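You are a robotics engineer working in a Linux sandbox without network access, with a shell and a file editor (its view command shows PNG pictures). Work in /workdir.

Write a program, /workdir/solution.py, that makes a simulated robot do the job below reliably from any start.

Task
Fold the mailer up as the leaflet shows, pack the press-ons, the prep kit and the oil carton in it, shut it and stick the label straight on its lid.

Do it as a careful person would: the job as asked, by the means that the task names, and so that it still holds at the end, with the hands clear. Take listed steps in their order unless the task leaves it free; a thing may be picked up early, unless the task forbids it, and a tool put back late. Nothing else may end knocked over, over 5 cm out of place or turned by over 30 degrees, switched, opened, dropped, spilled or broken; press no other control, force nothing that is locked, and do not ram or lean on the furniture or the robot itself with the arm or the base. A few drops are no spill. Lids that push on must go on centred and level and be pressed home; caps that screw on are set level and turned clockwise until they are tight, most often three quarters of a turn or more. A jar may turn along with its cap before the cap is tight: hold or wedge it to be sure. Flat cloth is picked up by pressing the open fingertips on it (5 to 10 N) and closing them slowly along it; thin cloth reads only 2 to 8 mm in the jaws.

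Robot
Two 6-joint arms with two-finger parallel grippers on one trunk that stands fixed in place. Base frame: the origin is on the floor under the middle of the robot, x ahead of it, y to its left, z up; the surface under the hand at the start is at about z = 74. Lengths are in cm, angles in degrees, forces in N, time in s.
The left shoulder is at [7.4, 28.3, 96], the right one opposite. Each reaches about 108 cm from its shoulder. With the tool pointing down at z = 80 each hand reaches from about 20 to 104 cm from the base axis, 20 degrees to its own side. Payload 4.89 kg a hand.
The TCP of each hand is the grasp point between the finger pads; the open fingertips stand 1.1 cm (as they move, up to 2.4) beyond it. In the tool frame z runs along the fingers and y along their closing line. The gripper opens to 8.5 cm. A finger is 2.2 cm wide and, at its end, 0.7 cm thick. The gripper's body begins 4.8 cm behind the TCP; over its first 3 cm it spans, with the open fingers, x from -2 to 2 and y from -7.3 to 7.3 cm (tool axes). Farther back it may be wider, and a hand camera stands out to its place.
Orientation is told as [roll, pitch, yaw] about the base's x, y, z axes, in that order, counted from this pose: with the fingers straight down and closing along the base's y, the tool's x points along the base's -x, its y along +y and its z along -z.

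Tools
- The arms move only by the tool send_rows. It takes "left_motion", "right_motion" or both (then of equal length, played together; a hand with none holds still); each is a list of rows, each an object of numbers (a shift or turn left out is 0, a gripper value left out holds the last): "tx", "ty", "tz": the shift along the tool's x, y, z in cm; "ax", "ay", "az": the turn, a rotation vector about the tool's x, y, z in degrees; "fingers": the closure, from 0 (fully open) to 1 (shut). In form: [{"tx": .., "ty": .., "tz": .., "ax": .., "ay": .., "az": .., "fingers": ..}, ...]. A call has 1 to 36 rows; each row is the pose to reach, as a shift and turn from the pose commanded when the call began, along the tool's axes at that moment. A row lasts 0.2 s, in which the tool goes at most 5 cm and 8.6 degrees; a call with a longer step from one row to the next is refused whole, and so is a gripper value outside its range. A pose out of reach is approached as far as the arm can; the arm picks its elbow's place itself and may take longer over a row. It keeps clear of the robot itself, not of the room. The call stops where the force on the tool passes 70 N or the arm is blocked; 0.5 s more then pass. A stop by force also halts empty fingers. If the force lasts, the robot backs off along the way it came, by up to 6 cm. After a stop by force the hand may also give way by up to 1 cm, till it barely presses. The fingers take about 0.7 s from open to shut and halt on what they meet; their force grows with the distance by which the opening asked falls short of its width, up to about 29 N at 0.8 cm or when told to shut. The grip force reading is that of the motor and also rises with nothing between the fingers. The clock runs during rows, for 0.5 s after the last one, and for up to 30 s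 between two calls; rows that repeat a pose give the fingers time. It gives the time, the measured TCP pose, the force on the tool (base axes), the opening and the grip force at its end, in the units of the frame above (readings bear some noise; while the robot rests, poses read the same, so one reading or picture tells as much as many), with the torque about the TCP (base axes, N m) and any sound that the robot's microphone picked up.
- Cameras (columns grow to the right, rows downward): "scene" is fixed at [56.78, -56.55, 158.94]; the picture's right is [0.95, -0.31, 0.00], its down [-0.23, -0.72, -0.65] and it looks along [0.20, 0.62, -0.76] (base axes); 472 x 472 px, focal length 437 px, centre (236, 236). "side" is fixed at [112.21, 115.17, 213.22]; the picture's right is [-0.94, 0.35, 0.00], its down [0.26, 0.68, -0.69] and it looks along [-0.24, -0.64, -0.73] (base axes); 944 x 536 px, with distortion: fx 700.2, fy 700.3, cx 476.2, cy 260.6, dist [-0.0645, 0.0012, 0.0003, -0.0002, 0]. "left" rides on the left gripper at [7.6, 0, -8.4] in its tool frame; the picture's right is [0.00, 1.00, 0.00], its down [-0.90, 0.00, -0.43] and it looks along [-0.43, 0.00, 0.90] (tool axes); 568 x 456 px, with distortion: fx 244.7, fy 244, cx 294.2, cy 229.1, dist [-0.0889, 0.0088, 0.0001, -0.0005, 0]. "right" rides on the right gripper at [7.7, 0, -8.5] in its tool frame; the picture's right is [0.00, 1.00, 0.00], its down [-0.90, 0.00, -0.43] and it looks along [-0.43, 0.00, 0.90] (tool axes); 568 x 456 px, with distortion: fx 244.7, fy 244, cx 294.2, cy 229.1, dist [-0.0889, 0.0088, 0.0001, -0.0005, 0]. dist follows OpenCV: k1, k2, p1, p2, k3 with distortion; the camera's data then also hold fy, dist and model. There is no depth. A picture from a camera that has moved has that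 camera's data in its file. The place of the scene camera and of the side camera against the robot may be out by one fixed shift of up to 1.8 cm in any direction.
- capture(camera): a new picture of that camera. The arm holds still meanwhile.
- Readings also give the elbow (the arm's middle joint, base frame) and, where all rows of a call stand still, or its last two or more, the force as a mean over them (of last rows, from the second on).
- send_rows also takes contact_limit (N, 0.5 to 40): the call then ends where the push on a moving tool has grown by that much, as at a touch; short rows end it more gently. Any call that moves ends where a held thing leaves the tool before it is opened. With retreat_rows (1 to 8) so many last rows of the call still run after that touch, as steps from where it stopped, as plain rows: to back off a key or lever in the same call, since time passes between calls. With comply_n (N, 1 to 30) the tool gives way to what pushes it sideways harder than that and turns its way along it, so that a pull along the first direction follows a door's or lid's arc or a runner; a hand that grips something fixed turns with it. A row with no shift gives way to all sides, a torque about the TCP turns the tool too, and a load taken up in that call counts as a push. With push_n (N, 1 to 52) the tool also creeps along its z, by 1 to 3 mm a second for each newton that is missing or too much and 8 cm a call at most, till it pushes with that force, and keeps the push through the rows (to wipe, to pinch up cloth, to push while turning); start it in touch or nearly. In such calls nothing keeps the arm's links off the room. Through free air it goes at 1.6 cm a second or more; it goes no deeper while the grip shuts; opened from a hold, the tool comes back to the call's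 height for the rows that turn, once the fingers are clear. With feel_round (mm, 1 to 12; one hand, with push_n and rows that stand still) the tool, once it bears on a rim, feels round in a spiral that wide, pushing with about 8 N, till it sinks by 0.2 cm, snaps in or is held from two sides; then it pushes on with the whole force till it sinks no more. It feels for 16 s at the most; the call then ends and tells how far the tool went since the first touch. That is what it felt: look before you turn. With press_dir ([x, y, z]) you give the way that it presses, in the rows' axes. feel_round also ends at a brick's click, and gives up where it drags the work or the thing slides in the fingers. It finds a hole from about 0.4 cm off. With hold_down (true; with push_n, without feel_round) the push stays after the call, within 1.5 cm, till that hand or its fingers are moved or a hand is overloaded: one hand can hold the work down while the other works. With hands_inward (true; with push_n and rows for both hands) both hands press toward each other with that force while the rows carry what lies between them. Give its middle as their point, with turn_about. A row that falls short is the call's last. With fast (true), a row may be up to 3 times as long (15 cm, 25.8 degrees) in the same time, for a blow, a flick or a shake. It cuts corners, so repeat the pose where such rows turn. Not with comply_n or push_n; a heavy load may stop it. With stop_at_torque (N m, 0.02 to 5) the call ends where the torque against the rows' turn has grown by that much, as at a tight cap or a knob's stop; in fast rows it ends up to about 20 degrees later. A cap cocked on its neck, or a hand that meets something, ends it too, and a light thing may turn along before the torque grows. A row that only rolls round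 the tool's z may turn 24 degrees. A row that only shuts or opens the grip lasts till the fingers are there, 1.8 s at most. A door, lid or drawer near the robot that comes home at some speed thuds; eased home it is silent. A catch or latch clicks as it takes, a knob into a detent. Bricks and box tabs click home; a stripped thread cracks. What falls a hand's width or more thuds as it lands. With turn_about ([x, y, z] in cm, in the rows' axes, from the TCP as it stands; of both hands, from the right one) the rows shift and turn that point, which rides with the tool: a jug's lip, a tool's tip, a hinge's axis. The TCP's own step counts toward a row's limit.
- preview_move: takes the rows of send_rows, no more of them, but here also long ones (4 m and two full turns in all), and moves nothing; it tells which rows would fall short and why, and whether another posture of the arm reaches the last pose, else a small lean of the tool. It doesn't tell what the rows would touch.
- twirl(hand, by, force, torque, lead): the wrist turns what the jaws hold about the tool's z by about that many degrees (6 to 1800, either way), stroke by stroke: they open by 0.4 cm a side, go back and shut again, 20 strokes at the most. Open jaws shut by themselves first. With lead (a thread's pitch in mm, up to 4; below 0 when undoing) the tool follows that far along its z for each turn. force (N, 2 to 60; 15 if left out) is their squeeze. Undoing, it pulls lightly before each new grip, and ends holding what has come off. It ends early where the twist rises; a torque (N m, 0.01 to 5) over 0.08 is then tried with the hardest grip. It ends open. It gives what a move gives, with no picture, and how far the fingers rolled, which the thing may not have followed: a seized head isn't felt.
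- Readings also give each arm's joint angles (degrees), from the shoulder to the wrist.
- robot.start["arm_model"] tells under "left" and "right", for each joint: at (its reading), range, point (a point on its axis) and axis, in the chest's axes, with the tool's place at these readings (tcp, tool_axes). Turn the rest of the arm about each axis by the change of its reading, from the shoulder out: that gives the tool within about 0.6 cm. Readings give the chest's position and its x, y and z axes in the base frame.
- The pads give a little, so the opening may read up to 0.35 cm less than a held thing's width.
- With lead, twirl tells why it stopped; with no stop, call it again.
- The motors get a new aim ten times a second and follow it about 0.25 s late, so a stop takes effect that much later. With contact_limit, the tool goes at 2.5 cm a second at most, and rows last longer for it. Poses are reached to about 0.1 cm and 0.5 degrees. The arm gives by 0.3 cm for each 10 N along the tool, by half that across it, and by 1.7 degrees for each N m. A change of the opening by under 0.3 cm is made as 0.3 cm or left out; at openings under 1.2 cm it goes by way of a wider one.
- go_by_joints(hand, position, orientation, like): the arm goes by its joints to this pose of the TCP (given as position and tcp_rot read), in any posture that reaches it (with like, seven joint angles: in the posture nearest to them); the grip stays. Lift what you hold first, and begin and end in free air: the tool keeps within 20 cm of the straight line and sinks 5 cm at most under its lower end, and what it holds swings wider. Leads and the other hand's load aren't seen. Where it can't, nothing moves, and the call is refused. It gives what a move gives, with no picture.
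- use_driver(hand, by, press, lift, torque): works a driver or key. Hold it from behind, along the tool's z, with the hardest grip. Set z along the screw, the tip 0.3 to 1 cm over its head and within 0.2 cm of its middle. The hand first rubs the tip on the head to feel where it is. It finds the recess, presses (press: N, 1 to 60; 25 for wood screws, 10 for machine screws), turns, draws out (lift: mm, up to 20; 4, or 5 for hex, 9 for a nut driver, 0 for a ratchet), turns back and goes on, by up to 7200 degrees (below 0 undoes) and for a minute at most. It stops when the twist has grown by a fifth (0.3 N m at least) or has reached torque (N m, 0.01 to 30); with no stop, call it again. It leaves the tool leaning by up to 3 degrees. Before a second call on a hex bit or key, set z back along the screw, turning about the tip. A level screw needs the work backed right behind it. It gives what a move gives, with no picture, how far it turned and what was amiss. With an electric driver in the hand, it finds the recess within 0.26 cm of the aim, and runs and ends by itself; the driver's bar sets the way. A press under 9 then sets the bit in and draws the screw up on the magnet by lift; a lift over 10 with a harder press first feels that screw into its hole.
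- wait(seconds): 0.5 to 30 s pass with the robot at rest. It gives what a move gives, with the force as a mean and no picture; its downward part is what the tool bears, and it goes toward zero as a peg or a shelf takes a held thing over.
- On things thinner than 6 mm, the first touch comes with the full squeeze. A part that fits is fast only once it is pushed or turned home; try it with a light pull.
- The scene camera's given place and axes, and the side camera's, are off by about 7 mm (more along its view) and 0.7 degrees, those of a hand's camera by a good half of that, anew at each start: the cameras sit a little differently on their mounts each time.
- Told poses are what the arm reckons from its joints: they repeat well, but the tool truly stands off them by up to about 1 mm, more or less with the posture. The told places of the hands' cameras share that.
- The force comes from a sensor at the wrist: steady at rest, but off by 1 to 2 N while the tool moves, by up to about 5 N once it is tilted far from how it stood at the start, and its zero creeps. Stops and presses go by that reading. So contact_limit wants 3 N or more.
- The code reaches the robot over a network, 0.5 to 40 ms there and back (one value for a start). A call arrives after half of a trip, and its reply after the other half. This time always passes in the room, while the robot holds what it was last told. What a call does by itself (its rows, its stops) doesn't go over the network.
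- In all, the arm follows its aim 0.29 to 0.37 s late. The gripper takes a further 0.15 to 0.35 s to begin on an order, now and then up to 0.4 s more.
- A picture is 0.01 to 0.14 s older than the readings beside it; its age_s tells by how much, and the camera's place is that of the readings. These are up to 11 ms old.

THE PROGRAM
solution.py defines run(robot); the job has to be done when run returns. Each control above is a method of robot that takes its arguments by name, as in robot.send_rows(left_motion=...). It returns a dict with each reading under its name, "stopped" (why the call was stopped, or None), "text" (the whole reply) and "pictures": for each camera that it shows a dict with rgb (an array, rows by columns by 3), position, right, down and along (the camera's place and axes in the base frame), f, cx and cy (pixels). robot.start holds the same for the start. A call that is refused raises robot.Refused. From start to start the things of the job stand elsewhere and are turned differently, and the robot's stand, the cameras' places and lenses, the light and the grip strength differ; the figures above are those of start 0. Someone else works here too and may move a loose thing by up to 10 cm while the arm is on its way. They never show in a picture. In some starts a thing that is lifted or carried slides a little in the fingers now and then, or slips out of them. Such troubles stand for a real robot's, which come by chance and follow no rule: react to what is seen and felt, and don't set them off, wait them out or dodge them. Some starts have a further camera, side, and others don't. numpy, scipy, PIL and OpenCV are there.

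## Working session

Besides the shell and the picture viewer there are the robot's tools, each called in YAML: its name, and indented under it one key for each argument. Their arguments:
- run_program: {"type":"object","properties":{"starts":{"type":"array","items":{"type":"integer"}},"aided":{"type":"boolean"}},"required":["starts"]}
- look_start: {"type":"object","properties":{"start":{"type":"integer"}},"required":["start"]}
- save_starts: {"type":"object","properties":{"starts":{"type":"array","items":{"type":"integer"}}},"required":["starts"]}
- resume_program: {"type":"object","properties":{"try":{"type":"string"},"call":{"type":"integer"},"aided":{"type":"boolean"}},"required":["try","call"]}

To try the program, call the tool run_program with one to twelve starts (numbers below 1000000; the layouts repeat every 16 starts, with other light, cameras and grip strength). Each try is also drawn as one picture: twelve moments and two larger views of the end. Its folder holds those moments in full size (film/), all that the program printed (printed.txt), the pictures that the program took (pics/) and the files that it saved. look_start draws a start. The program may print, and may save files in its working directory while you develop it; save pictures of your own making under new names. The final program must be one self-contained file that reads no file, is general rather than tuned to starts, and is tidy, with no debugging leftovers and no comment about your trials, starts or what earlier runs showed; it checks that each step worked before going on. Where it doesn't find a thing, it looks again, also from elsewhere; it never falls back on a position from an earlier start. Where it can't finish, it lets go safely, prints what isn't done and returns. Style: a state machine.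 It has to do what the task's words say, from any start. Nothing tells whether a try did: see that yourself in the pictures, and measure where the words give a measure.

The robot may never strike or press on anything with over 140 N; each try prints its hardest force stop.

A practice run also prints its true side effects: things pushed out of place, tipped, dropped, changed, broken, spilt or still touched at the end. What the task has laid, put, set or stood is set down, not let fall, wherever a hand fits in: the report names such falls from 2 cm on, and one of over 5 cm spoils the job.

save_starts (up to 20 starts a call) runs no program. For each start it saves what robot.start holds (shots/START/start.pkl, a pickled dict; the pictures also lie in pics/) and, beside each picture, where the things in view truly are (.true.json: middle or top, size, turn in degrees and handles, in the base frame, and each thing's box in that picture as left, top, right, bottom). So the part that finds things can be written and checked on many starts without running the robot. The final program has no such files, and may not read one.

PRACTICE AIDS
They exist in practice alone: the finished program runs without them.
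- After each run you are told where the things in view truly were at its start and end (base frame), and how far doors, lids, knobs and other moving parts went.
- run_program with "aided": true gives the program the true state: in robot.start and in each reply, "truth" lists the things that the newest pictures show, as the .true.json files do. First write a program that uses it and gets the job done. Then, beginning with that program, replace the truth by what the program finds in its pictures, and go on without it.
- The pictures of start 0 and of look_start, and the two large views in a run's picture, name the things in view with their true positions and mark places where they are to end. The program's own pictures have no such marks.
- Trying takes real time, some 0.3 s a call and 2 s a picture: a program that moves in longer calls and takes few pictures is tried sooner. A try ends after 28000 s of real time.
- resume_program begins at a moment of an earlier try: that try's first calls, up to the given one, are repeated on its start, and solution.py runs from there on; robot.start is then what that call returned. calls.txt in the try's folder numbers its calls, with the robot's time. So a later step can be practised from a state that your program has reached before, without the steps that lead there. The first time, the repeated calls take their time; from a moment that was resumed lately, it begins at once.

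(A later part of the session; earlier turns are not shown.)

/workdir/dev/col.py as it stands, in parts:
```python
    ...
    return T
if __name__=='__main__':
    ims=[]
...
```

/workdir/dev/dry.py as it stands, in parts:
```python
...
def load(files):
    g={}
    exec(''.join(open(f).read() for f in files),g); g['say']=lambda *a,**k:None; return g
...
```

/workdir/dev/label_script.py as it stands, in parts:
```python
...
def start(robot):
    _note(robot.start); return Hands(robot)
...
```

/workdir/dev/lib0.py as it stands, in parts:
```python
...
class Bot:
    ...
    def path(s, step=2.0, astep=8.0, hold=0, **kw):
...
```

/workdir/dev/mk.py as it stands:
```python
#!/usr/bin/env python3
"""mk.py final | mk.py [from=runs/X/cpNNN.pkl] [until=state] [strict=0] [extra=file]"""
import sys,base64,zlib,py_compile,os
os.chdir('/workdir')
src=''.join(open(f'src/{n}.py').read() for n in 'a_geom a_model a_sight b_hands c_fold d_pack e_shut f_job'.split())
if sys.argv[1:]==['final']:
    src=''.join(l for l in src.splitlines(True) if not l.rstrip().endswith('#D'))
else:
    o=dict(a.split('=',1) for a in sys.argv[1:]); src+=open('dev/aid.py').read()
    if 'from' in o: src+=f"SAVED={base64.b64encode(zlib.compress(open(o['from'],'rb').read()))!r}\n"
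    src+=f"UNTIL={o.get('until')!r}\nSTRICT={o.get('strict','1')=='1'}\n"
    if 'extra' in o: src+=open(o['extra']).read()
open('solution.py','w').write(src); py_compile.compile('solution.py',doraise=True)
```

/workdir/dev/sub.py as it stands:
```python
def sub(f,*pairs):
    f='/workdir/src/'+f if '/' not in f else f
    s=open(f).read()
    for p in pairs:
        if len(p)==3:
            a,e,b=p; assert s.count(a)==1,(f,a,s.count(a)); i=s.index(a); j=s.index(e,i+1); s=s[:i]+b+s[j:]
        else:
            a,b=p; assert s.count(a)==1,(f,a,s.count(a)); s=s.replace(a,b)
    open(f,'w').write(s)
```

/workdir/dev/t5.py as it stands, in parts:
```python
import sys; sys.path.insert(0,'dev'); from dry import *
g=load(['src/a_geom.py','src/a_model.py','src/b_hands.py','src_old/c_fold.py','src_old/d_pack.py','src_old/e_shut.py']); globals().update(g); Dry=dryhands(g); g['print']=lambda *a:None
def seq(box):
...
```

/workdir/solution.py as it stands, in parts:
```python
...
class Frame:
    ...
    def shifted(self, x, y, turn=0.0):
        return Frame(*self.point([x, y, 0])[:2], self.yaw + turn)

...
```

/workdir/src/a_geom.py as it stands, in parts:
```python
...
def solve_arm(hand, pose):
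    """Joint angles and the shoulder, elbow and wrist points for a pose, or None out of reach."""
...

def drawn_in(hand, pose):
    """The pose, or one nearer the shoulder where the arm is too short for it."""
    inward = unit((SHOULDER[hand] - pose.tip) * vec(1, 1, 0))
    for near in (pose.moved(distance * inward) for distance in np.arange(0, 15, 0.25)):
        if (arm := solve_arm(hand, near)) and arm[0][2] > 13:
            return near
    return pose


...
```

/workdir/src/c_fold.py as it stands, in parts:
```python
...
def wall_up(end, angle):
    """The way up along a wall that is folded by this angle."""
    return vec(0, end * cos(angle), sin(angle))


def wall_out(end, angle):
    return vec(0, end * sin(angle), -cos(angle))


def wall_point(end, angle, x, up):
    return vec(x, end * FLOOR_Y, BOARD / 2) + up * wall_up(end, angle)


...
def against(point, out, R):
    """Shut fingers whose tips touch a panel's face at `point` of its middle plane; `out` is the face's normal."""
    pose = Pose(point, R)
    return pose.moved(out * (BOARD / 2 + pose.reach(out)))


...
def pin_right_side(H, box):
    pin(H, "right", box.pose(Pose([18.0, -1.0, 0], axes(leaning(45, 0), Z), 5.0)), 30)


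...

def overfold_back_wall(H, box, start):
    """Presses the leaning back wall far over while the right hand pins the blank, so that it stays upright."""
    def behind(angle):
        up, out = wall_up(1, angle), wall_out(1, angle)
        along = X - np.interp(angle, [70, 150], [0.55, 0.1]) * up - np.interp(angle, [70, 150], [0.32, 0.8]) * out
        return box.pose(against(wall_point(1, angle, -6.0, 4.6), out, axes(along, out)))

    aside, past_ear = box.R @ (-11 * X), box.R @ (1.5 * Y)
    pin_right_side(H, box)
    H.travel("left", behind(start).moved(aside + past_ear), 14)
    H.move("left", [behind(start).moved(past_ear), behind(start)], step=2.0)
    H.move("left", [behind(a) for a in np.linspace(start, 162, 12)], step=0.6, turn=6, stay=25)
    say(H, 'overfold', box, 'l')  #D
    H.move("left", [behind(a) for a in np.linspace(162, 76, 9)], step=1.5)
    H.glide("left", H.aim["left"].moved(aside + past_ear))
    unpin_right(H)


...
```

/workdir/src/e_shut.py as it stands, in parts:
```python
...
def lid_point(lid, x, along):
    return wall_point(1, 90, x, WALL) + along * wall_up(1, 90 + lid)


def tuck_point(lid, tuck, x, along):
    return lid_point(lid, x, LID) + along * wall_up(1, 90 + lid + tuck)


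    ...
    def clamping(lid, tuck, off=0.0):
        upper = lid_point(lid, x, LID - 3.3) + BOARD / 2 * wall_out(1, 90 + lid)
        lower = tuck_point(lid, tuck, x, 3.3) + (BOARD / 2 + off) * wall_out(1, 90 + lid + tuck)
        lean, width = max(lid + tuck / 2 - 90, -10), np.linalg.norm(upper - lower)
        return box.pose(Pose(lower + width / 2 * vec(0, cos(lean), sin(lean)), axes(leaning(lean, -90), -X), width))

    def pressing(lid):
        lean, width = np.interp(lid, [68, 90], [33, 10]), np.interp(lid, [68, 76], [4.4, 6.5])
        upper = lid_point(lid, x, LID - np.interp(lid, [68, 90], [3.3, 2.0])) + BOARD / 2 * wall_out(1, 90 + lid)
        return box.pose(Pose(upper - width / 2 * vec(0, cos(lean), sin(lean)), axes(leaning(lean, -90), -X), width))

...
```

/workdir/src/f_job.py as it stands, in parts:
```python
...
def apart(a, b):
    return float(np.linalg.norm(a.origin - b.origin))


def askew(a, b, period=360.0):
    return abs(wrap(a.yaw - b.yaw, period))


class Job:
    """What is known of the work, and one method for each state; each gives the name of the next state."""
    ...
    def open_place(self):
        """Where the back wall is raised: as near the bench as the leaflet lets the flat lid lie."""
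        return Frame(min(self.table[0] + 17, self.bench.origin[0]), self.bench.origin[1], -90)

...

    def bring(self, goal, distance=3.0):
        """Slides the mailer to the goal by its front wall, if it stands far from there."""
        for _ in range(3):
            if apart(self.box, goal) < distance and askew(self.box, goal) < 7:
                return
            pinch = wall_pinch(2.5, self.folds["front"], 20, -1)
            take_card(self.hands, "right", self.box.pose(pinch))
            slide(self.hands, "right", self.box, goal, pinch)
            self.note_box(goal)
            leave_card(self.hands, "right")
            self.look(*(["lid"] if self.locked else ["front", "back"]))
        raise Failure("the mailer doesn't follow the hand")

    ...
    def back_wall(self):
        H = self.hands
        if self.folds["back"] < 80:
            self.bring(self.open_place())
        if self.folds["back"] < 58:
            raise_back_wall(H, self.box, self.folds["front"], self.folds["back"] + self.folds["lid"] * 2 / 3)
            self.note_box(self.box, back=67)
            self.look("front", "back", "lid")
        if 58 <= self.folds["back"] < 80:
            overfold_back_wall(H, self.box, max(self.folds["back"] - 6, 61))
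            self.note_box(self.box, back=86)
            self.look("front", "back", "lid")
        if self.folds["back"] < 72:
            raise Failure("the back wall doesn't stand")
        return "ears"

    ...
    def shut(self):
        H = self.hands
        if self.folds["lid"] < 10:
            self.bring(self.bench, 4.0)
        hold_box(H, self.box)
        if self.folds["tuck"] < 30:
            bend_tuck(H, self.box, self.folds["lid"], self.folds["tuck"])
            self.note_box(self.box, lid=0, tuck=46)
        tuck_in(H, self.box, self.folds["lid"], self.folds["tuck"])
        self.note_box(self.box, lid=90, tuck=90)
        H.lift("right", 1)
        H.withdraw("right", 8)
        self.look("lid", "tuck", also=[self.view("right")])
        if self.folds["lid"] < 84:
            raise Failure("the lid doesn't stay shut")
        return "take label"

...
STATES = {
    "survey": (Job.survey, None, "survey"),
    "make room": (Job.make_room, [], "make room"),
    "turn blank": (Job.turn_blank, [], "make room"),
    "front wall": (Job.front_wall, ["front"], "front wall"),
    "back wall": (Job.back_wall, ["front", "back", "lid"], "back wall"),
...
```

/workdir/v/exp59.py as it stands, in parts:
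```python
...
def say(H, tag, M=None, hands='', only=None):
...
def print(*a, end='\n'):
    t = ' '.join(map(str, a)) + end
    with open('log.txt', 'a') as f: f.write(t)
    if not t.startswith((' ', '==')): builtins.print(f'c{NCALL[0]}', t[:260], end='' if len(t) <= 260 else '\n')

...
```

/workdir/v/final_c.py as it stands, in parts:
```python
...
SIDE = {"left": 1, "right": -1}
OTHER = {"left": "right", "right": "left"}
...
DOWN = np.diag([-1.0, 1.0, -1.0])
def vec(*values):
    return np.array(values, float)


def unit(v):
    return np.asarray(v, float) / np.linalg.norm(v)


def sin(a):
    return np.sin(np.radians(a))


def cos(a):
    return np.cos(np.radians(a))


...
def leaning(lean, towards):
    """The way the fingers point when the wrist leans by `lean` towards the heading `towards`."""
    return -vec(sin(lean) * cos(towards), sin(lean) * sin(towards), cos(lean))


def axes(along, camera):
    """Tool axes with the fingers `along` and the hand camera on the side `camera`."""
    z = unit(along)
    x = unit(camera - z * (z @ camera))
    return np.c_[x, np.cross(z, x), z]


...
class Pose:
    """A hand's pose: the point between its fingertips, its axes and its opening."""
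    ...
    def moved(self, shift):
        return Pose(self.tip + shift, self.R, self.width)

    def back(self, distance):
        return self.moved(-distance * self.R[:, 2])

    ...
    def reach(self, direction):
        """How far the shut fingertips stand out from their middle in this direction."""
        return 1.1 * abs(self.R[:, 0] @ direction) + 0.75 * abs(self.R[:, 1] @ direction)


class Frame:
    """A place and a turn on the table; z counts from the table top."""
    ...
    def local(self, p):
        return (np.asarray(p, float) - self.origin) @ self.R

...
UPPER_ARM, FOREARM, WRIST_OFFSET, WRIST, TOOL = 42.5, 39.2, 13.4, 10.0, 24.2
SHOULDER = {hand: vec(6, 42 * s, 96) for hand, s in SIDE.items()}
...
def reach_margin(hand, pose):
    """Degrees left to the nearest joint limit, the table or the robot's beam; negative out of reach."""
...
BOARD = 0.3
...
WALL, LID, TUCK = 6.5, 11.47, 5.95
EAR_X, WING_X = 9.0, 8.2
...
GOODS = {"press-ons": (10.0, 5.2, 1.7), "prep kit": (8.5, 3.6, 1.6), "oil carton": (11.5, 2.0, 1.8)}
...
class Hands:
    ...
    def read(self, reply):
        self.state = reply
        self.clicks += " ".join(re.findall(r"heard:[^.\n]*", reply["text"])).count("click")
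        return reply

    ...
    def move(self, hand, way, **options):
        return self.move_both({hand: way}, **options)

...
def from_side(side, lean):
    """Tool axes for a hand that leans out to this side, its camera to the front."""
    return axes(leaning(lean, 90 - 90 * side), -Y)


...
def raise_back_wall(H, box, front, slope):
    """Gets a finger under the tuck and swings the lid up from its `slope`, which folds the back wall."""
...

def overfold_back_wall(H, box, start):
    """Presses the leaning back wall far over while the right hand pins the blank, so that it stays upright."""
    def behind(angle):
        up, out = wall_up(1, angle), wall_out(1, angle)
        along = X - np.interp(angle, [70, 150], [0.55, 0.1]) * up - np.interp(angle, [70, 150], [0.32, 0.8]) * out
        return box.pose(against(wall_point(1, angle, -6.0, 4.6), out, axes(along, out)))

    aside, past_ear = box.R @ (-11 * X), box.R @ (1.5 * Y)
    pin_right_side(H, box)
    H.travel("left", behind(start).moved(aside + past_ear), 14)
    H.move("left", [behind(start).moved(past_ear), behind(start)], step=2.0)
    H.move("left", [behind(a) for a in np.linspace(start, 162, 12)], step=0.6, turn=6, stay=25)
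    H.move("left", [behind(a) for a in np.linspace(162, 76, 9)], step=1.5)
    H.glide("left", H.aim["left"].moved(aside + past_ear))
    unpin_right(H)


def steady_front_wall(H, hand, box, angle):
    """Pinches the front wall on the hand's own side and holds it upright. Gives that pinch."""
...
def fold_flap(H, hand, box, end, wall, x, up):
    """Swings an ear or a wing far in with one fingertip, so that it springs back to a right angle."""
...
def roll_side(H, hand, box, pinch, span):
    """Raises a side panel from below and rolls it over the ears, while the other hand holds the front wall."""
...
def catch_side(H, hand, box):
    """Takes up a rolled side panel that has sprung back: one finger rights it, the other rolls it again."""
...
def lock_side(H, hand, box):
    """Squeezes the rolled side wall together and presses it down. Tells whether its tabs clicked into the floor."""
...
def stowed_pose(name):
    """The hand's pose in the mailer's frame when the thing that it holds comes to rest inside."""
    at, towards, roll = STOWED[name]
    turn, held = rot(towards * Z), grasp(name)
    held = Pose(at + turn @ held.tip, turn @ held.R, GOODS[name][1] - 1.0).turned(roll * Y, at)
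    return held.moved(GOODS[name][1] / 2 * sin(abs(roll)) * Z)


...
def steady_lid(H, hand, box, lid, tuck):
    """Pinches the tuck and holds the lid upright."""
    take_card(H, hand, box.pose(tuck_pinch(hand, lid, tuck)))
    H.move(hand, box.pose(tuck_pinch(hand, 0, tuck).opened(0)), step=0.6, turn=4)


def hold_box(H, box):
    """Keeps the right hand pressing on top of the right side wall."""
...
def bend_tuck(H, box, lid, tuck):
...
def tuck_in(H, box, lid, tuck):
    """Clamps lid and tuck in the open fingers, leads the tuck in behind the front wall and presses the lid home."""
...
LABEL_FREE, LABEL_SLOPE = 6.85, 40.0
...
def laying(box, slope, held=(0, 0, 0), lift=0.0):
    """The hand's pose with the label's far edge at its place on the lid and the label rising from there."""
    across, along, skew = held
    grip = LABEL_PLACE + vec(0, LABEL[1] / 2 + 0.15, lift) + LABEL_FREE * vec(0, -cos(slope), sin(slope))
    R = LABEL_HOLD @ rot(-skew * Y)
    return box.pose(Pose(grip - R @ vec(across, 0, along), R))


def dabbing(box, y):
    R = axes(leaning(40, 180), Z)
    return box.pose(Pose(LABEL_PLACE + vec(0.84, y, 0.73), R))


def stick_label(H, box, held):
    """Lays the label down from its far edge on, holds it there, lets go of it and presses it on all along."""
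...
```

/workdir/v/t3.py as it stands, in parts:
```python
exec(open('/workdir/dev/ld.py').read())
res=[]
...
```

```bash
cd /workdir && sed -n '/^def solve_arm/,/^def reach_margin/p' src/a_geom.py; cat src/e_shut.py | sed -n 1,171p; python - <<'EOF'
import pickle
s=pickle.load(open('/workdir/shots/16/start.pkl','rb')) if __import__('os').path.exists('/workdir/shots/16/start.pkl') else None
import glob
s=s or pickle.load(open(glob.glob('/workdir/shots/*/start.pkl')[0],'rb'))
print([j['range'] for j in s['arm_model']['left']['joints']] if 'joints' in s['arm_model']['left'] else s['arm_model']['left'])
EOF
grep -h "table \[" runs/056*/log.txt runs/049*/log.txt runs/047*/log.txt runs/048*/log.txt 2>/dev/null | cut -c1-62 | sort | uniq | head -40
```

```text
def solve_arm(hand, pose):
    """Joint angles and the shoulder, elbow and wrist points for a pose, or None out of reach."""
    s = SIDE[hand]
    base, z = SHOULDER[hand], pose.R[:, 2]
    wrist = pose.tcp - TOOL * z - base
    radius = np.hypot(wrist[0], wrist[1])
    if radius < WRIST_OFFSET + 5:
        return None
    pan = np.arctan2(wrist[1], wrist[0]) + s * np.arcsin(WRIST_OFFSET / radius)
    ahead = vec(np.cos(pan), np.sin(pan), 0)
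    across = s * vec(ahead[1], -ahead[0], 0)
    link = s * np.cross(across, z)
    if np.linalg.norm(link) < 0.2:
        return None
    link = unit(link)
    end = wrist - WRIST * link
    x, y = end @ ahead, end[2]
    bend = (x * x + y * y - UPPER_ARM ** 2 - FOREARM ** 2) / (2 * UPPER_ARM * FOREARM)
    if abs(bend) > 1:
        return None
    q3 = np.arccos(bend)
    q2 = np.arctan2(x, y) - np.arctan2(FOREARM * np.sin(q3), UPPER_ARM + FOREARM * bend)
    q4 = q2 + q3 + np.arctan2(link[2], link @ ahead)
    q6 = -s * np.arctan2(link @ pose.R[:, 1], -link @ pose.R[:, 0])
    joints = np.degrees([-s * pan, q2, q3, q4, np.arccos(z @ across), q6])
    elbow = base + UPPER_ARM * (np.sin(q2) * ahead + np.cos(q2) * Z)
    return joints, (base, elbow, base + end - WRIST_OFFSET * across, base + end, base + wrist)


def reach_margin(hand, pose):


# ---------------------------------------------------------------- shutting

def lid_point(lid, x, along):
    return wall_point(1, 90, x, WALL) + along * wall_up(1, 90 + lid)


def tuck_point(lid, tuck, x, along):
    return lid_point(lid, x, LID) + along * wall_up(1, 90 + lid + tuck)


def tuck_pinch(hand, lid, tuck):
    """Fingers astride the tuck of the open lid, leaning towards the hand's own side."""
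    s, up = SIDE[hand], wall_up(1, 90 + lid + tuck)
    return Pose(tuck_point(lid, tuck, -s * 1.0, 3.0), axes(-cos(35) * up + s * sin(35) * X, s * X), 3.0)


def steady_lid(H, hand, box, lid, tuck):
    """Pinches the tuck and holds the lid upright."""
    take_card(H, hand, box.pose(tuck_pinch(hand, lid, tuck)))
    H.move(hand, box.pose(tuck_pinch(hand, 0, tuck).opened(0)), step=0.6, turn=4)


def hold_box(H, box):
    """Keeps the right hand pressing on top of the right side wall."""
    rest = box.pose(Pose([8.9, -1.0, 7.5], axes(leaning(66, 15), -Y)))
    H.travel("right", rest.moved(box.R @ vec(3, 0, 1.2)))
    H.move("right", rest.moved(1.0 * Z))
    if not H.touch("right", rest.moved(-0.8 * Z), 5):
        raise Failure("the right hand missed the side wall")
    H.hold_down("right", 20)


def bend_tuck(H, box, lid, tuck):
    def bent(angles):
        return [box.pose(tuck_pinch("left", 0, a).opened(0)) for a in angles]

    steady_lid(H, "left", box, lid, tuck)
    H.move("left", bent(np.linspace(tuck, 82, 15)), step=1.5, turn=6, stay=10)
    H.move("left", bent(np.linspace(76, 46, 6)), step=1.5, turn=6)
    leave_card(H, "left")


def tuck_in(H, box, lid, tuck):
    """Clamps lid and tuck in the open fingers, leads the tuck in behind the front wall and presses the lid home."""
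    x = -1.0

    def clamping(lid, tuck, off=0.0):
        upper = lid_point(lid, x, LID - 3.3) + BOARD / 2 * wall_out(1, 90 + lid)
        lower = tuck_point(lid, tuck, x, 3.3) + (BOARD / 2 + off) * wall_out(1, 90 + lid + tuck)
        lean, width = max(lid + tuck / 2 - 90, -10), np.linalg.norm(upper - lower)
        return box.pose(Pose(lower + width / 2 * vec(0, cos(lean), sin(lean)), axes(leaning(lean, -90), -X), width))

    def pressing(lid):
        lean, width = np.interp(lid, [68, 90], [33, 10]), np.interp(lid, [68, 76], [4.4, 6.5])
        upper = lid_point(lid, x, LID - np.interp(lid, [68, 90], [3.3, 2.0])) + BOARD / 2 * wall_out(1, 90 + lid)
        return box.pose(Pose(upper - width / 2 * vec(0, cos(lean), sin(lean)), axes(leaning(lean, -90), -X), width))

    stages = [(0, 70), (12, 82), (26, 92), (36, 108), (46, 119), (56, 119), (62, 116), (68, 110)]
    stages = [(lid, tuck)] + [stage for stage in stages if stage[0] > lid - 8 and stage[1] > tuck]
    if way := [clamping(*angles) for a, b in zip(stages, stages[1:]) for angles in np.linspace(a, b, 5)[1:]]:
        H.travel("left", clamping(lid, tuck, 2.5), 28)
        H.move("left", way, step=0.6, turn=5)
        say(H, 'clamped', box, 'l', 'lid tf llw rlw')  #D
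    else:
        H.travel("left", pressing(lid).moved(2 * Z), 20)
    H.move("left", [pressing(a) for a in (70, 73, 76, 80, 84, 87) if a > min(lid, 85)], step=0.4, turn=4)
    H.push("left", -Z, 10, stay=25)
    say(H, 'pressed', box, 'l', 'lid tf llw rlw')  #D
    down = H.pose("left").tip[2] < pressing(90).tip[2]
    H.lift("left", 5, 0.7)
    if not down:
        raise Failure("the lid doesn't go all the way down")


# ---------------------------------------------------------------- labelling

LID_TOP = 6.72
LABEL_PLACE = vec(2.5, 0, LID_TOP)
LABEL_HOLD = axes(leaning(55, -90), X)
LABEL_FREE, LABEL_SLOPE = 6.85, 40.0


def feeder_spheres(label):
    body = [(x, y + FEEDER_BEHIND, z, 2.3) for x in (-2.8, 0, 2.8) for y in (-3, 0, 3) for z in (0.3, 2.6)]
    body = vec(*body, *((x, y, LABEL_Z - 0.8, 1.4) for x in (-2, 0, 2) for y in (-3, -1, 1, 3, 5)))
    return label.spheres(body)


def over_label(label):
    return label.pose(Pose([0, -6, 15], axes(leaning(35, -90), X), OPEN))


def at_feeder(label, y, height, width):
    """Fingers at the label's free end, as flat as the arm can hold them."""
    for lean in (55, 50, 45, 40, 35):
        R = axes(leaning(lean, -90), X)
        if reach_margin("right", label.pose(Pose([0, -7, LABEL_Z], R, 3.0))) > -0.5:
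            break
    return label.pose(Pose([0, y, LABEL_Z + height], R, width))


def peel_label(H, label):
    """Pinches the label's free end and lifts it off the feeder."""
    H.glide("right", at_feeder(label, -7.5, 2, 3.0), at_feeder(label, -7, 0, 3.0), step=2.5)
    if H.touch("right", at_feeder(label, -2.6, 0, 3.0), 5.0, 0.5):
        raise Failure("the fingers ran into the feeder")
    H.move("right", [at_feeder(label, -2.6, height, width) for height, width in ((0.2, 2), (0.5, 1), (0.8, 0))], stay=5)
    say(H, 'pinched', label, 'r', 'none')  #D
    H.move("right", at_feeder(label, -2.6, 7.5, 0), step=0.6)
    H.load["right"] = vec(*([x, 0, z, 1.5] for x in (-2, 2) for z in (1.5, 3.5, 5.5)))


def return_label(H, label):
    """Lays the label back on the feeder."""
    H.travel("right", at_feeder(label, -2.6, 7.5, 0), 15)
    H.load["right"] = None
    way = [(-2.6, 0.8, 0), (-2.6, 0.2, 2), (-2.6, 0, 3), (-7.5, 0, 3)]
    H.move("right", [at_feeder(label, *values) for values in way], step=0.3)
    H.withdraw("right", 6)


def held_label(hand, values):
    """The part of the label that stands out of the fingers: shifted across and along, skewed, and sloping."""
    across, along, skew, slope = values
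    outline = vec(*((x, 0, z) for x, z in oblong(-LABEL[0] / 2, LABEL[0] / 2, 0.3 - along, LABEL_FREE)))
    outline = (outline @ rot(skew * Y).T + [across, 0, along]) @ rot((35 - slope) * X).T
    return [hand.tip + outline @ hand.R.T]


def find_held_label(views, hand):
    """How the label lies in the fingers: shifted across and along, and skewed; or None."""
    covers = overlap(views, "white", "pink")
    values, _ = climb(lambda v: covers(held_label(hand, v)), [0, 0, 0, LABEL_SLOPE], [0.6, 0.6, 6, 0], 2)
    values, quality = fit(views, lambda v, eye: held_label(hand, v), "white", values, vec(0.5, 0.5, 6, 3), (8, 4, 2))
    LAST['quality'], LAST['values'] = quality, values  #D
    return values[:3] if quality > 0.4 else None


def laying(box, slope, held=(0, 0, 0), lift=0.0):
    """The hand's pose with the label's far edge at its place on the lid and the label rising from there."""
    across, along, skew = held
    grip = LABEL_PLACE + vec(0, LABEL[1] / 2 + 0.15, lift) + LABEL_FREE * vec(0, -cos(slope), sin(slope))
    R = LABEL_HOLD @ rot(-skew * Y)
    return box.pose(Pose(grip - R @ vec(across, 0, along), R))


def dabbing(box, y):
    R = axes(leaning(40, 180), Z)
    return box.pose(Pose(LABEL_PLACE + vec(0.84, y, 0.73), R))


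def stick_label(H, box, held):
    """Lays the label down from its far edge on, holds it there, lets go of it and presses it on all along."""
    H.move("right", [laying(box, LABEL_SLOPE, held, 1.4)] + [laying(box, a, held) for a in (40, 30, 18, 8)], step=0.3)
    H.load["right"] = None
    come_down(H, "left", dabbing(box, 2.8))
    H.hold_down("left", 8)
    hold = H.aim["right"]
    up = hold.R[:, 1] * np.sign(hold.R[2, 1])
    H.move("right", [Pose(hold.tip + width / 2 * up, hold.R, width) for width in (0.7, 1.4, 2.0)], stay=4)
    H.move("right", H.aim["right"].moved(-5 * box.R[:, 1]), step=0.25)
    H.withdraw("right", 8)
    for y in (1.3, -0.2, -1.7, -3.4, 3.6):
        spot = dabbing(box, y)
        H.move("left", [H.aim["left"].moved(2 * Z), spot.moved(1.7 * Z), spot.moved(0.6 * Z)], step=1.0)
        H.touch("left", spot.moved(-0.8 * Z))
        H.push("left", -Z, 8, stay=3)
    H.lift("left", 3)
    H.withdraw("left", 8)
{'at': [-3.13, 8.96, 0.0, 97.45, 106.42, 89.98, -3.14], 'range': [[-170.0, 170.0], [-95.0, 112.0], [0.0, 0.0], [2.0, 164.0], [-66.0, 273.0], [-170.0, 170.0], [-175.0, 175.0]], 'point': [[6.0, 42.0, 0.0], [6.75, 28.22, 0.0], [6.75, 28.22, 0.0], [12.65, 41.66, 41.98], [50.2, 43.72, 30.9], [50.89, 31.04, 30.9], [60.88, 31.58, 20.9]], 'axis': [[0.0, 0.0, -1.0], [-0.0547, 0.9985, 0.0], [0.0, 0.0, 0.0], [-0.0547, 0.9985, 0.0], [0.0547, -0.9985, 0.0], [0.9985, 0.0547, 0.0], [-0.0001, 0.0003, 1.0]], 'slides': [False, False, False, False, False, False, False], 'tcp': [60.88, 31.58, 6.7], 'tool_axes': [[-1.0, 0.0002, -0.0001], [0.0002, 1.0, -0.0003], [0.0001, -0.0003, -1.0]]}
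 table [ 36. -64.  65.] bench [ 60.  10. -90.] box [57. -1. 93
 table [ 36. -64.  65.] bench [ 60.  17. -90.] box [ 71.  -3. 
 table [ 36. -64.  66.] bench [ 60.   1. -90.] box [  57.   -2
 table [ 36. -65.  64.] bench [ 60.   1. -90.] box [  57.   -2
 table [ 36. -68.  60.] bench [ 60.   4. -90.] box [ 64.  -4. 
 table [ 36. -70.  60.] bench [ 60.   3. -90.] box [ 64.  -4. 
 table [ 40. -70.  60.] bench [ 60.   9. -90.] box [  60.   -0
 table [ 40. -70.  60.] bench [ 60.  10. -90.] box [  60.   -0
 table [ 41. -60.  70.] bench [ 60.  14. -90.] box [ 61.   2. 
 table [ 46. -64.  64.] bench [ 63.   3. -90.] box [ 59.   4. 
 table [ 46. -64.  65.] bench [ 63.   1. -90.] box [72. -7. 33
 table [ 46. -64.  65.] bench [ 63.   3. -90.] box [ 59.   4. 
 table [ 46. -65.  64.] bench [ 62.5   0.  -90. ] box [72. -7.
 table [ 46. -70.  59.] bench [ 63.   0. -90.] box [ 64.  -8. 
 table [ 46. -70.  59.] bench [ 63.   3. -90.] box [ 60.  -5. 
 table [ 46. -70.  60.] bench [ 63.5   4.  -90. ] box [ 60.  -
 table [ 46. -70.  60.] bench [ 63.5   5.  -90. ] box [ 64.  -
 table [ 50. -70.  60.] bench [ 65.   6. -90.] box [ 69.  -4. 
 table [ 51. -74.  54.] bench [ 65.   0. -90.] box [ 63. -16. 
 table [ 55. -74.  56.] bench [ 65.   0. -90.] box [ 73. -12. 
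 table [ 56. -55.  74.] bench [ 65.   9. -90.] box [ 72.  18. 
 table [ 56. -64.  64.] bench [ 65.   0. -90.] box [  75.    6
 table [ 56. -66.  66.] bench [ 65.   0. -90.] box [  75.    5
 table [ 56. -69.  60.] bench [ 65.   0. -90.] box [ 72. -10. 
 table [ 56. -70.  59.] bench [ 65.   0. -90.] box [ 72. -10. 
 table [ 56. -75.  55.] bench [ 65.   0. -90.] box [ 73. -12. 
```

```bash
cd /workdir && cat > dev/reach.py <<'EOF'
exec(open('/workdir/dev/ld.py').read())
import inspect, collections
def slack(hand,pose):
    s=SIDE[hand]; base,z=SHOULDER[hand],pose.R[:,2]; w=pose.tcp-TOOL*z-base; r=np.hypot(*w[:2])
    pan=np.arctan2(w[1],w[0])+s*np.arcsin(WRIST_OFFSET/r); a=vec(np.cos(pan),np.sin(pan),0); ac=s*vec(a[1],-a[0],0)
    e=w-WRIST*unit(s*np.cross(ac,z)); return UPPER_ARM+FOREARM-np.hypot(e@a,e[2])
class Dry(Hands):
    def __init__(s):
        s.aim={h:Pose([55,30*k,105],DOWN,8.5) for h,k in SIDE.items()}; s.load={h:None for h in SIDE}; s.obstacles={}; s.clicks=0; s.log={}; s.tag=''
    def pose(s,h): return s.aim[h].moved(-1*Z)
    def width(s,h): return 0.3 if s.tag[:4]!='lock' else 0.8
    def settle(s,h): pass
    def travel(s,h,goal,height=12): s.move(h,goal)
    def glide(s,h,*p,step=1): s.move(h,p)
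    def withdraw(s,h,d): s.aim[h]=s.aim[h].back(d)
    def lift(s,h,d,step=1): s.aim[h]=s.aim[h].moved(d*Z)
    def touch(s,h,goal,force=4.0,step=0.25): s.move(h,goal); return step==0.25
    def move_both(s,ways,**o):
        for h,w in ways.items():
            for p in ([w] if isinstance(w,Pose) else w):
                s.aim[h]=p; k=s.tag+' '+h[0]; m=reach_margin(h,p); sl=slack(h,p)
                a,b=s.log.get(k,(99,99)); s.log[k]=(min(a,sl),min(b,m if sl>1.5 else 99))
def steps(H,box):
    def t(n): H.tag=n
    t('raise'); raise_back_wall(H,box,72,0)
    t('raise30'); raise_back_wall(H,box,72,25)
    t('overfold'); overfold_back_wall(H,box,61)
    for h in SIDE:
        t('ears'+h[0]); p=steady_front_wall(H,OTHER[h],box,72); fold_flap(H,h,box,-1,90,EAR_X,2.0); fold_flap(H,h,box,1,86,EAR_X,2.0)
        t('roll'+h[0]); roll_side(H,h,box,p,23 if h=='left' else 9.5); t('lock'+h[0]); lock_side(H,h,box)
        t('catch'+h[0]); catch_side(H,h,box)
        t('wing'+h[0]); steady_lid(H,OTHER[h],box,0,0); fold_flap(H,h,box,1,90,WING_X,13.6)
    t('shut'); hold_box(H,box); bend_tuck(H,box,0,0); tuck_in(H,box,0,46)
    t('stow')
    for n in GOODS: H.move('left',[box.pose(stowed_pose(n)),box.pose(stowed_pose(n)).moved(8.5*Z)])
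    t('label'); H.move('right',laying(box,LABEL_SLOPE,lift=4)); H.move('left',[box.pose(Pose(e,axes(leaning(15,180),-X),3.0)) for e in [(0,9,23),(-2,11,22)]]+[dabbing(box,2.8).moved(box.R@vec(-12,0,8))]); stick_label(H,box,(0,0,0))
    t('look'); bench=Frame(min(box.origin[0],76),box.origin[1],-90)
    for h,s in SIDE.items(): H.move(h,bench.pose(Pose([-s*16.5,4,28],from_side(-s,40),3.0)))
def table(frames):
    logs=[]
    for f in frames: H=Dry(); steps(H,Frame(*f)); logs.append(H.log)
    print(' '*12,*[f'{str(f):>15}'.replace(', ',',') for f in frames])
    for k in logs[0]:
        if min(l[k][0] for l in logs)<6 or min(l[k][1] for l in logs)<4: print(f'{k:12}',*[f'{l[k][0]:7.1f}/{l[k][1]:4.0f} ' for l in logs])
if __name__=='__main__':
    table([(65,0,-90),(66.4,-1.6,-97),(68,-2,-97),(69,0,-90),(68,-2,-83),(65,9,-90),(68,11,-83),(60,19,-90),(63,22,-83),(53,19,-90)])
EOF
python dev/reach.py
```

```text
                (65,0,-90) (66.4,-1.6,-97)   (68,-2,-97)    (69,0,-90)   (68,-2,-83)    (65,9,-90)   (68,11,-83)   (60,19,-90)   (63,22,-83)   (53,19,-90)
raise l          6.9/  20      1.5/  12     -0.2/  11      2.9/  19      7.3/  20      8.0/  20      8.7/  20     12.1/  22     12.5/  21     19.1/  22 
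raise30 l        7.5/  20      2.0/  14      0.4/  13      3.5/  20      8.0/  20      8.5/  20      9.3/  20     12.5/  22     12.9/  21     19.4/  23 
overfold l       4.8/  17     -1.5/  16     -3.1/  13      0.8/  16      6.5/   9      4.5/  18      6.2/  18      7.6/  18      8.3/  18     14.5/  18 
shut l           4.6/  20      1.9/  13      0.4/  20      1.3/  21      2.2/  15      8.4/  15      7.3/  16     16.2/   5     14.9/   6     22.3/  -6 
label r         36.0/  24     34.6/  29     33.7/  35     33.0/  35     36.4/  34     29.3/  25     27.2/  35     24.0/   8     21.5/  22     27.5/   3 
label l         10.9/  35      7.5/  35      5.9/  32      7.4/  35      9.1/  36     14.0/  35     13.3/  35     20.9/  35     20.0/  35     27.1/  25 
```

```bash
cd /workdir && cat > /tmp/r.py <<'EOF'
__name__='x'
exec(open('/workdir/dev/reach.py').read())
class P(Dry):
    def move_both(s,ways,**o):
        for h,w in ways.items():
            for p in ([w] if isinstance(w,Pose) else w):
                s.aim[h]=p
                if h=='left' and (slack(h,p)<lim or reach_margin(h,p)<3): print(s.tag, [f.function for f in inspect.stack(0)[1:4]], box.local(p.tip), p.R[:,2]@box.R, round(p.width,1), round(slack(h,p),1), round(reach_margin(h,p)))
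box,lim=Frame(68,-2,-93),2.5
steps(P(),box)
box,lim=Frame(57,19,-90),0
print(); steps(P(),box)
EOF
python /tmp/r.py
```

```text
raise ['move', 'raise_back_wall', 'steps'] [-5.6 25.4  1.4] [ 0.82 -0.   -0.57] 0.0 1.9 13
raise ['move', 'raise_back_wall', 'steps'] [-5.98 25.19  2.47] [ 0.82 -0.   -0.57] 0.0 2.3 15
overfold ['move', 'travel', 'overfold_back_wall'] [-17.    10.66   3.59] [ 0.84 -0.46 -0.27] 0.0 -0.1 -90
overfold ['move', 'overfold_back_wall', 'steps'] [-6.   10.66  3.59] [ 0.84 -0.46 -0.27] 0.0 -0.3 -90
overfold ['move', 'overfold_back_wall', 'steps'] [-6.    9.16  3.59] [ 0.84 -0.46 -0.27] 0.0 1.2 8
overfold ['move', 'overfold_back_wall', 'steps'] [-6.    9.16  3.59] [ 0.84 -0.46 -0.27] 0.0 1.2 8
shut ['move', 'travel', 'tuck_in'] [-1.    9.04 21.66] [ 0.   -0.17 -0.98] 7.5 0.8 4

shut ['move', 'bend_tuck', 'steps'] [-1.    2.9  18.54] [ 0.57  0.81 -0.11] 0.0 51.4 1
```

```bash
cd /workdir && cat > /tmp/e.py <<'EOF'
exec(open('dev/sub.py').read())
sub('a_geom.py',
('''def drawn_in(hand, pose):''','''def elbow_bend(hand, pose):
    """Degrees by which the arm is short of being stretched out."""
    arm = solve_arm(hand, pose)
    return arm[0][2] if arm else 0.0


def drawn_in(hand, pose):'''),
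('''        if (arm := solve_arm(hand, near)) and arm[0][2] > 13:
''','''        if elbow_bend(hand, near) > 13:
'''))
sub('c_fold.py',
('def overfold_back_wall(H, box, start):','    say(H, \'overfold\'','''def behind_back_wall(angle):
    up, out = wall_up(1, angle), wall_out(1, angle)
    along = X - np.interp(angle, [70, 150], [0.55, 0.1]) * up - np.interp(angle, [70, 150], [0.32, 0.8]) * out
    return against(wall_point(1, angle, -6.0, 4.6), out, axes(along, out))


def past_back_ear(back):
    """The farthest that the left hand goes on its way in behind the leaning back wall."""
    return behind_back_wall(max(back - 6, 61)).moved(1.5 * Y)


def overfold_back_wall(H, box, back):
    """Presses the leaning back wall far over while the right hand pins the blank, so that it stays upright."""
    def behind(angles):
        return [box.pose(behind_back_wall(angle)) for angle in angles]

    pin_right_side(H, box)
    H.travel("left", box.pose(past_back_ear(back).moved(-11 * X)), 14)
    H.move("left", box.pose(past_back_ear(back)), step=2.0)
    H.move("left", behind(np.linspace(max(back - 6, 61), 162, 12)), step=0.6, turn=6, stay=25)
'''),
('''    H.move("left", [behind(a) for a in np.linspace(162, 76, 9)], step=1.5)
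    H.glide("left", H.aim["left"].moved(aside + past_ear))
''','''    H.move("left", behind(np.linspace(162, 76, 9)), step=1.5)
    H.glide("left", H.aim["left"].moved(box.R @ vec(-11, 1.5, 0)))
'''))
sub('e_shut.py',
('''def tuck_in(H, box, lid, tuck):''','''    def pressing(lid):''','''def lid_clamp(lid, tuck, off=0.0):
    """Open fingers with one tip on the lid and the other on the tuck, or `off` it."""
    upper = lid_point(lid, CLAMP_X, LID - 3.3) + BOARD / 2 * wall_out(1, 90 + lid)
    lower = tuck_point(lid, tuck, CLAMP_X, 3.3) + (BOARD / 2 + off) * wall_out(1, 90 + lid + tuck)
    lean, width = max(lid + tuck / 2 - 90, -10), np.linalg.norm(upper - lower)
    return Pose(lower + width / 2 * vec(0, cos(lean), sin(lean)), axes(leaning(lean, -90), -X), width)


def tuck_in(H, box, lid, tuck):
    """Clamps lid and tuck in the open fingers, leads the tuck in behind the front wall and presses the lid home."""
'''),
('''        upper = lid_point(lid, x, LID - np.interp(lid, [68, 90], [3.3, 2.0])) + BOARD / 2 * wall_out(1, 90 + lid)
''','''        upper = lid_point(lid, CLAMP_X, LID - np.interp(lid, [68, 90], [3.3, 2.0])) + BOARD / 2 * wall_out(1, 90 + lid)
'''),
('''    if way := [clamping(*angles) for a, b in zip(stages, stages[1:]) for angles in np.linspace(a, b, 5)[1:]]:
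        H.travel("left", clamping(lid, tuck, 2.5), 28)
        H.move("left", way, step=0.6, turn=5)
''','''    if way := [lid_clamp(*angles) for a, b in zip(stages, stages[1:]) for angles in np.linspace(a, b, 5)[1:]]:
        H.travel("left", box.pose(lid_clamp(lid, tuck, 2.5)), 28)
        H.move("left", [box.pose(pose) for pose in way], step=0.6, turn=5)
'''),
('''# ---------------------------------------------------------------- shutting
''','''# ---------------------------------------------------------------- shutting

CLAMP_X = -1.0

'''))
sub('f_job.py',
('''    def bring(self, goal, distance=3.0):
        """Slides the mailer to the goal by its front wall, if it stands far from there."""
        for _ in range(3):
            if apart(self.box, goal) < distance and askew(self.box, goal) < 7:
''','''    def bring(self, goal, distance=3.0, needed=None):
        """Slides the mailer to the goal if it stands far from there, or too far out for the left hand's next pose."""
        for _ in range(3):
            in_reach = needed is None or elbow_bend("left", self.box.pose(needed)) > 20
            if in_reach and apart(self.box, goal) < distance and askew(self.box, goal) < 7:
'''),
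('''        if self.folds["back"] < 80:
            self.bring(self.open_place())
        if self.folds["back"] < 58:
''','''        if self.folds["back"] < 58:
            self.bring(self.open_place(), needed=past_back_ear(67))
'''),
('''            overfold_back_wall(H, self.box, max(self.folds["back"] - 6, 61))
''','''            self.bring(self.open_place(), needed=past_back_ear(self.folds["back"]))
            overfold_back_wall(H, self.box, self.folds["back"])
'''),
('''        if self.folds["lid"] < 10:
            self.bring(self.bench, 4.0)
''','''        if self.folds["lid"] < 10:
            self.bring(self.bench, 4.0, needed=lid_clamp(0, 46, 2.5))
'''))
EOF
python /tmp/e.py && sed -i 's/overfold_back_wall(H,box,61)/overfold_back_wall(H,box,67)/' dev/reach.py && python dev/reach.py && sed -n '/^def lid_clamp/,/^# ---/p' src/e_shut.py && head -12 src/e_shut.py
```

```text
                (65,0,-90) (66.4,-1.6,-97)   (68,-2,-97)    (69,0,-90)   (68,-2,-83)    (65,9,-90)   (68,11,-83)   (60,19,-90)   (63,22,-83)   (53,19,-90)
raise l          6.9/  20      1.5/  12     -0.2/  11      2.9/  19      7.3/  20      8.0/  20      8.7/  20     12.1/  22     12.5/  21     19.1/  22 
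raise30 l        7.5/  20      2.0/  14      0.4/  13      3.5/  20      8.0/  20      8.5/  20      9.3/  20     12.5/  22     12.9/  21     19.4/  23 
overfold l       4.8/  17     -1.5/  16     -3.1/  13      0.8/  16      6.5/   9      4.5/  18      6.2/  18      7.6/  18      8.3/  18     14.5/  18 
shut l           4.6/  20      1.9/  13      0.4/  20      1.3/  21      2.2/  15      8.4/  15      7.3/  16     16.2/   5     14.9/   6     22.3/  -6 
label r         36.0/  24     34.6/  29     33.7/  35     33.0/  35     36.4/  34     29.3/  25     27.2/  35     24.0/   8     21.5/  22     27.5/   3 
label l         10.9/  35      7.5/  35      5.9/  32      7.4/  35      9.1/  36     14.0/  35     13.3/  35     20.9/  35     20.0/  35     27.1/  25 
def lid_clamp(lid, tuck, off=0.0):
    """Open fingers with one tip on the lid and the other on the tuck, or `off` it."""
    upper = lid_point(lid, CLAMP_X, LID - 3.3) + BOARD / 2 * wall_out(1, 90 + lid)
    lower = tuck_point(lid, tuck, CLAMP_X, 3.3) + (BOARD / 2 + off) * wall_out(1, 90 + lid + tuck)
    lean, width = max(lid + tuck / 2 - 90, -10), np.linalg.norm(upper - lower)
    return Pose(lower + width / 2 * vec(0, cos(lean), sin(lean)), axes(leaning(lean, -90), -X), width)


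def tuck_in(H, box, lid, tuck):
    """Clamps lid and tuck in the open fingers, leads the tuck in behind the front wall and presses the lid home."""
    def pressing(lid):
        lean, width = np.interp(lid, [68, 90], [33, 10]), np.interp(lid, [68, 76], [4.4, 6.5])
        upper = lid_point(lid, CLAMP_X, LID - np.interp(lid, [68, 90], [3.3, 2.0])) + BOARD / 2 * wall_out(1, 90 + lid)
        return box.pose(Pose(upper - width / 2 * vec(0, cos(lean), sin(lean)), axes(leaning(lean, -90), -X), width))

    stages = [(0, 70), (12, 82), (26, 92), (36, 108), (46, 119), (56, 119), (62, 116), (68, 110)]
    stages = [(lid, tuck)] + [stage for stage in stages if stage[0] > lid - 8 and stage[1] > tuck]
    if way := [lid_clamp(*angles) for a, b in zip(stages, stages[1:]) for angles in np.linspace(a, b, 5)[1:]]:
        H.travel("left", box.pose(lid_clamp(lid, tuck, 2.5)), 28)
        H.move("left", [box.pose(pose) for pose in way], step=0.6, turn=5)
        say(H, 'clamped', box, 'l', 'lid tf llw rlw')  #D
    else:
        H.travel("left", pressing(lid).moved(2 * Z), 20)
    H.move("left", [pressing(a) for a in (70, 73, 76, 80, 84, 87) if a > min(lid, 85)], step=0.4, turn=4)
    H.push("left", -Z, 10, stay=25)
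    say(H, 'pressed', box, 'l', 'lid tf llw rlw')  #D
    down = H.pose("left").tip[2] < pressing(90).tip[2]
    H.lift("left", 5, 0.7)
    if not down:
        raise Failure("the lid doesn't go all the way down")


# ---------------------------------------------------------------- labelling


# ---------------------------------------------------------------- shutting

CLAMP_X = -1.0


def lid_point(lid, x, along):
    return wall_point(1, 90, x, WALL) + along * wall_up(1, 90 + lid)


def tuck_point(lid, tuck, x, along):
```

```bash
cd /workdir && cat > /tmp/e.py <<'EOF'
exec(open('dev/sub.py').read())
sub('f_job.py',
('''        if self.folds["lid"] < 10:
            self.bring(self.bench, 4.0, needed=lid_clamp(0, 46, 2.5))
''','''        if self.folds["lid"] < 10:
            self.bring(self.bench, 4.0, needed=OVER_LID)
'''),
('''                self.bring(self.bench, 4.0)
                steady_lid''','''                self.bring(self.bench, 4.0, needed=OVER_LID)
                steady_lid'''))
sub('e_shut.py',
('''def tuck_in(H, box, lid, tuck):''','''OVER_LID = lid_clamp(0, 46, 2.5)  # the farthest that the left hand goes in shutting


def tuck_in(H, box, lid, tuck):'''))
EOF
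python /tmp/e.py && python dev/mk.py final && awk 'length>120' solution.py; cat > v/forced.py <<'EOF'

_shut = Job.shut
def _forced(self):
    bench = self.bench
    self.bring(bench.shifted(-4.5, 0), 2.0)
    return _shut(self)
STATES["shut"] = (_forced,) + STATES["shut"][1:]
EOF
python dev/mk.py strict=0 extra=v/forced.py
```

```text
(no output)
```

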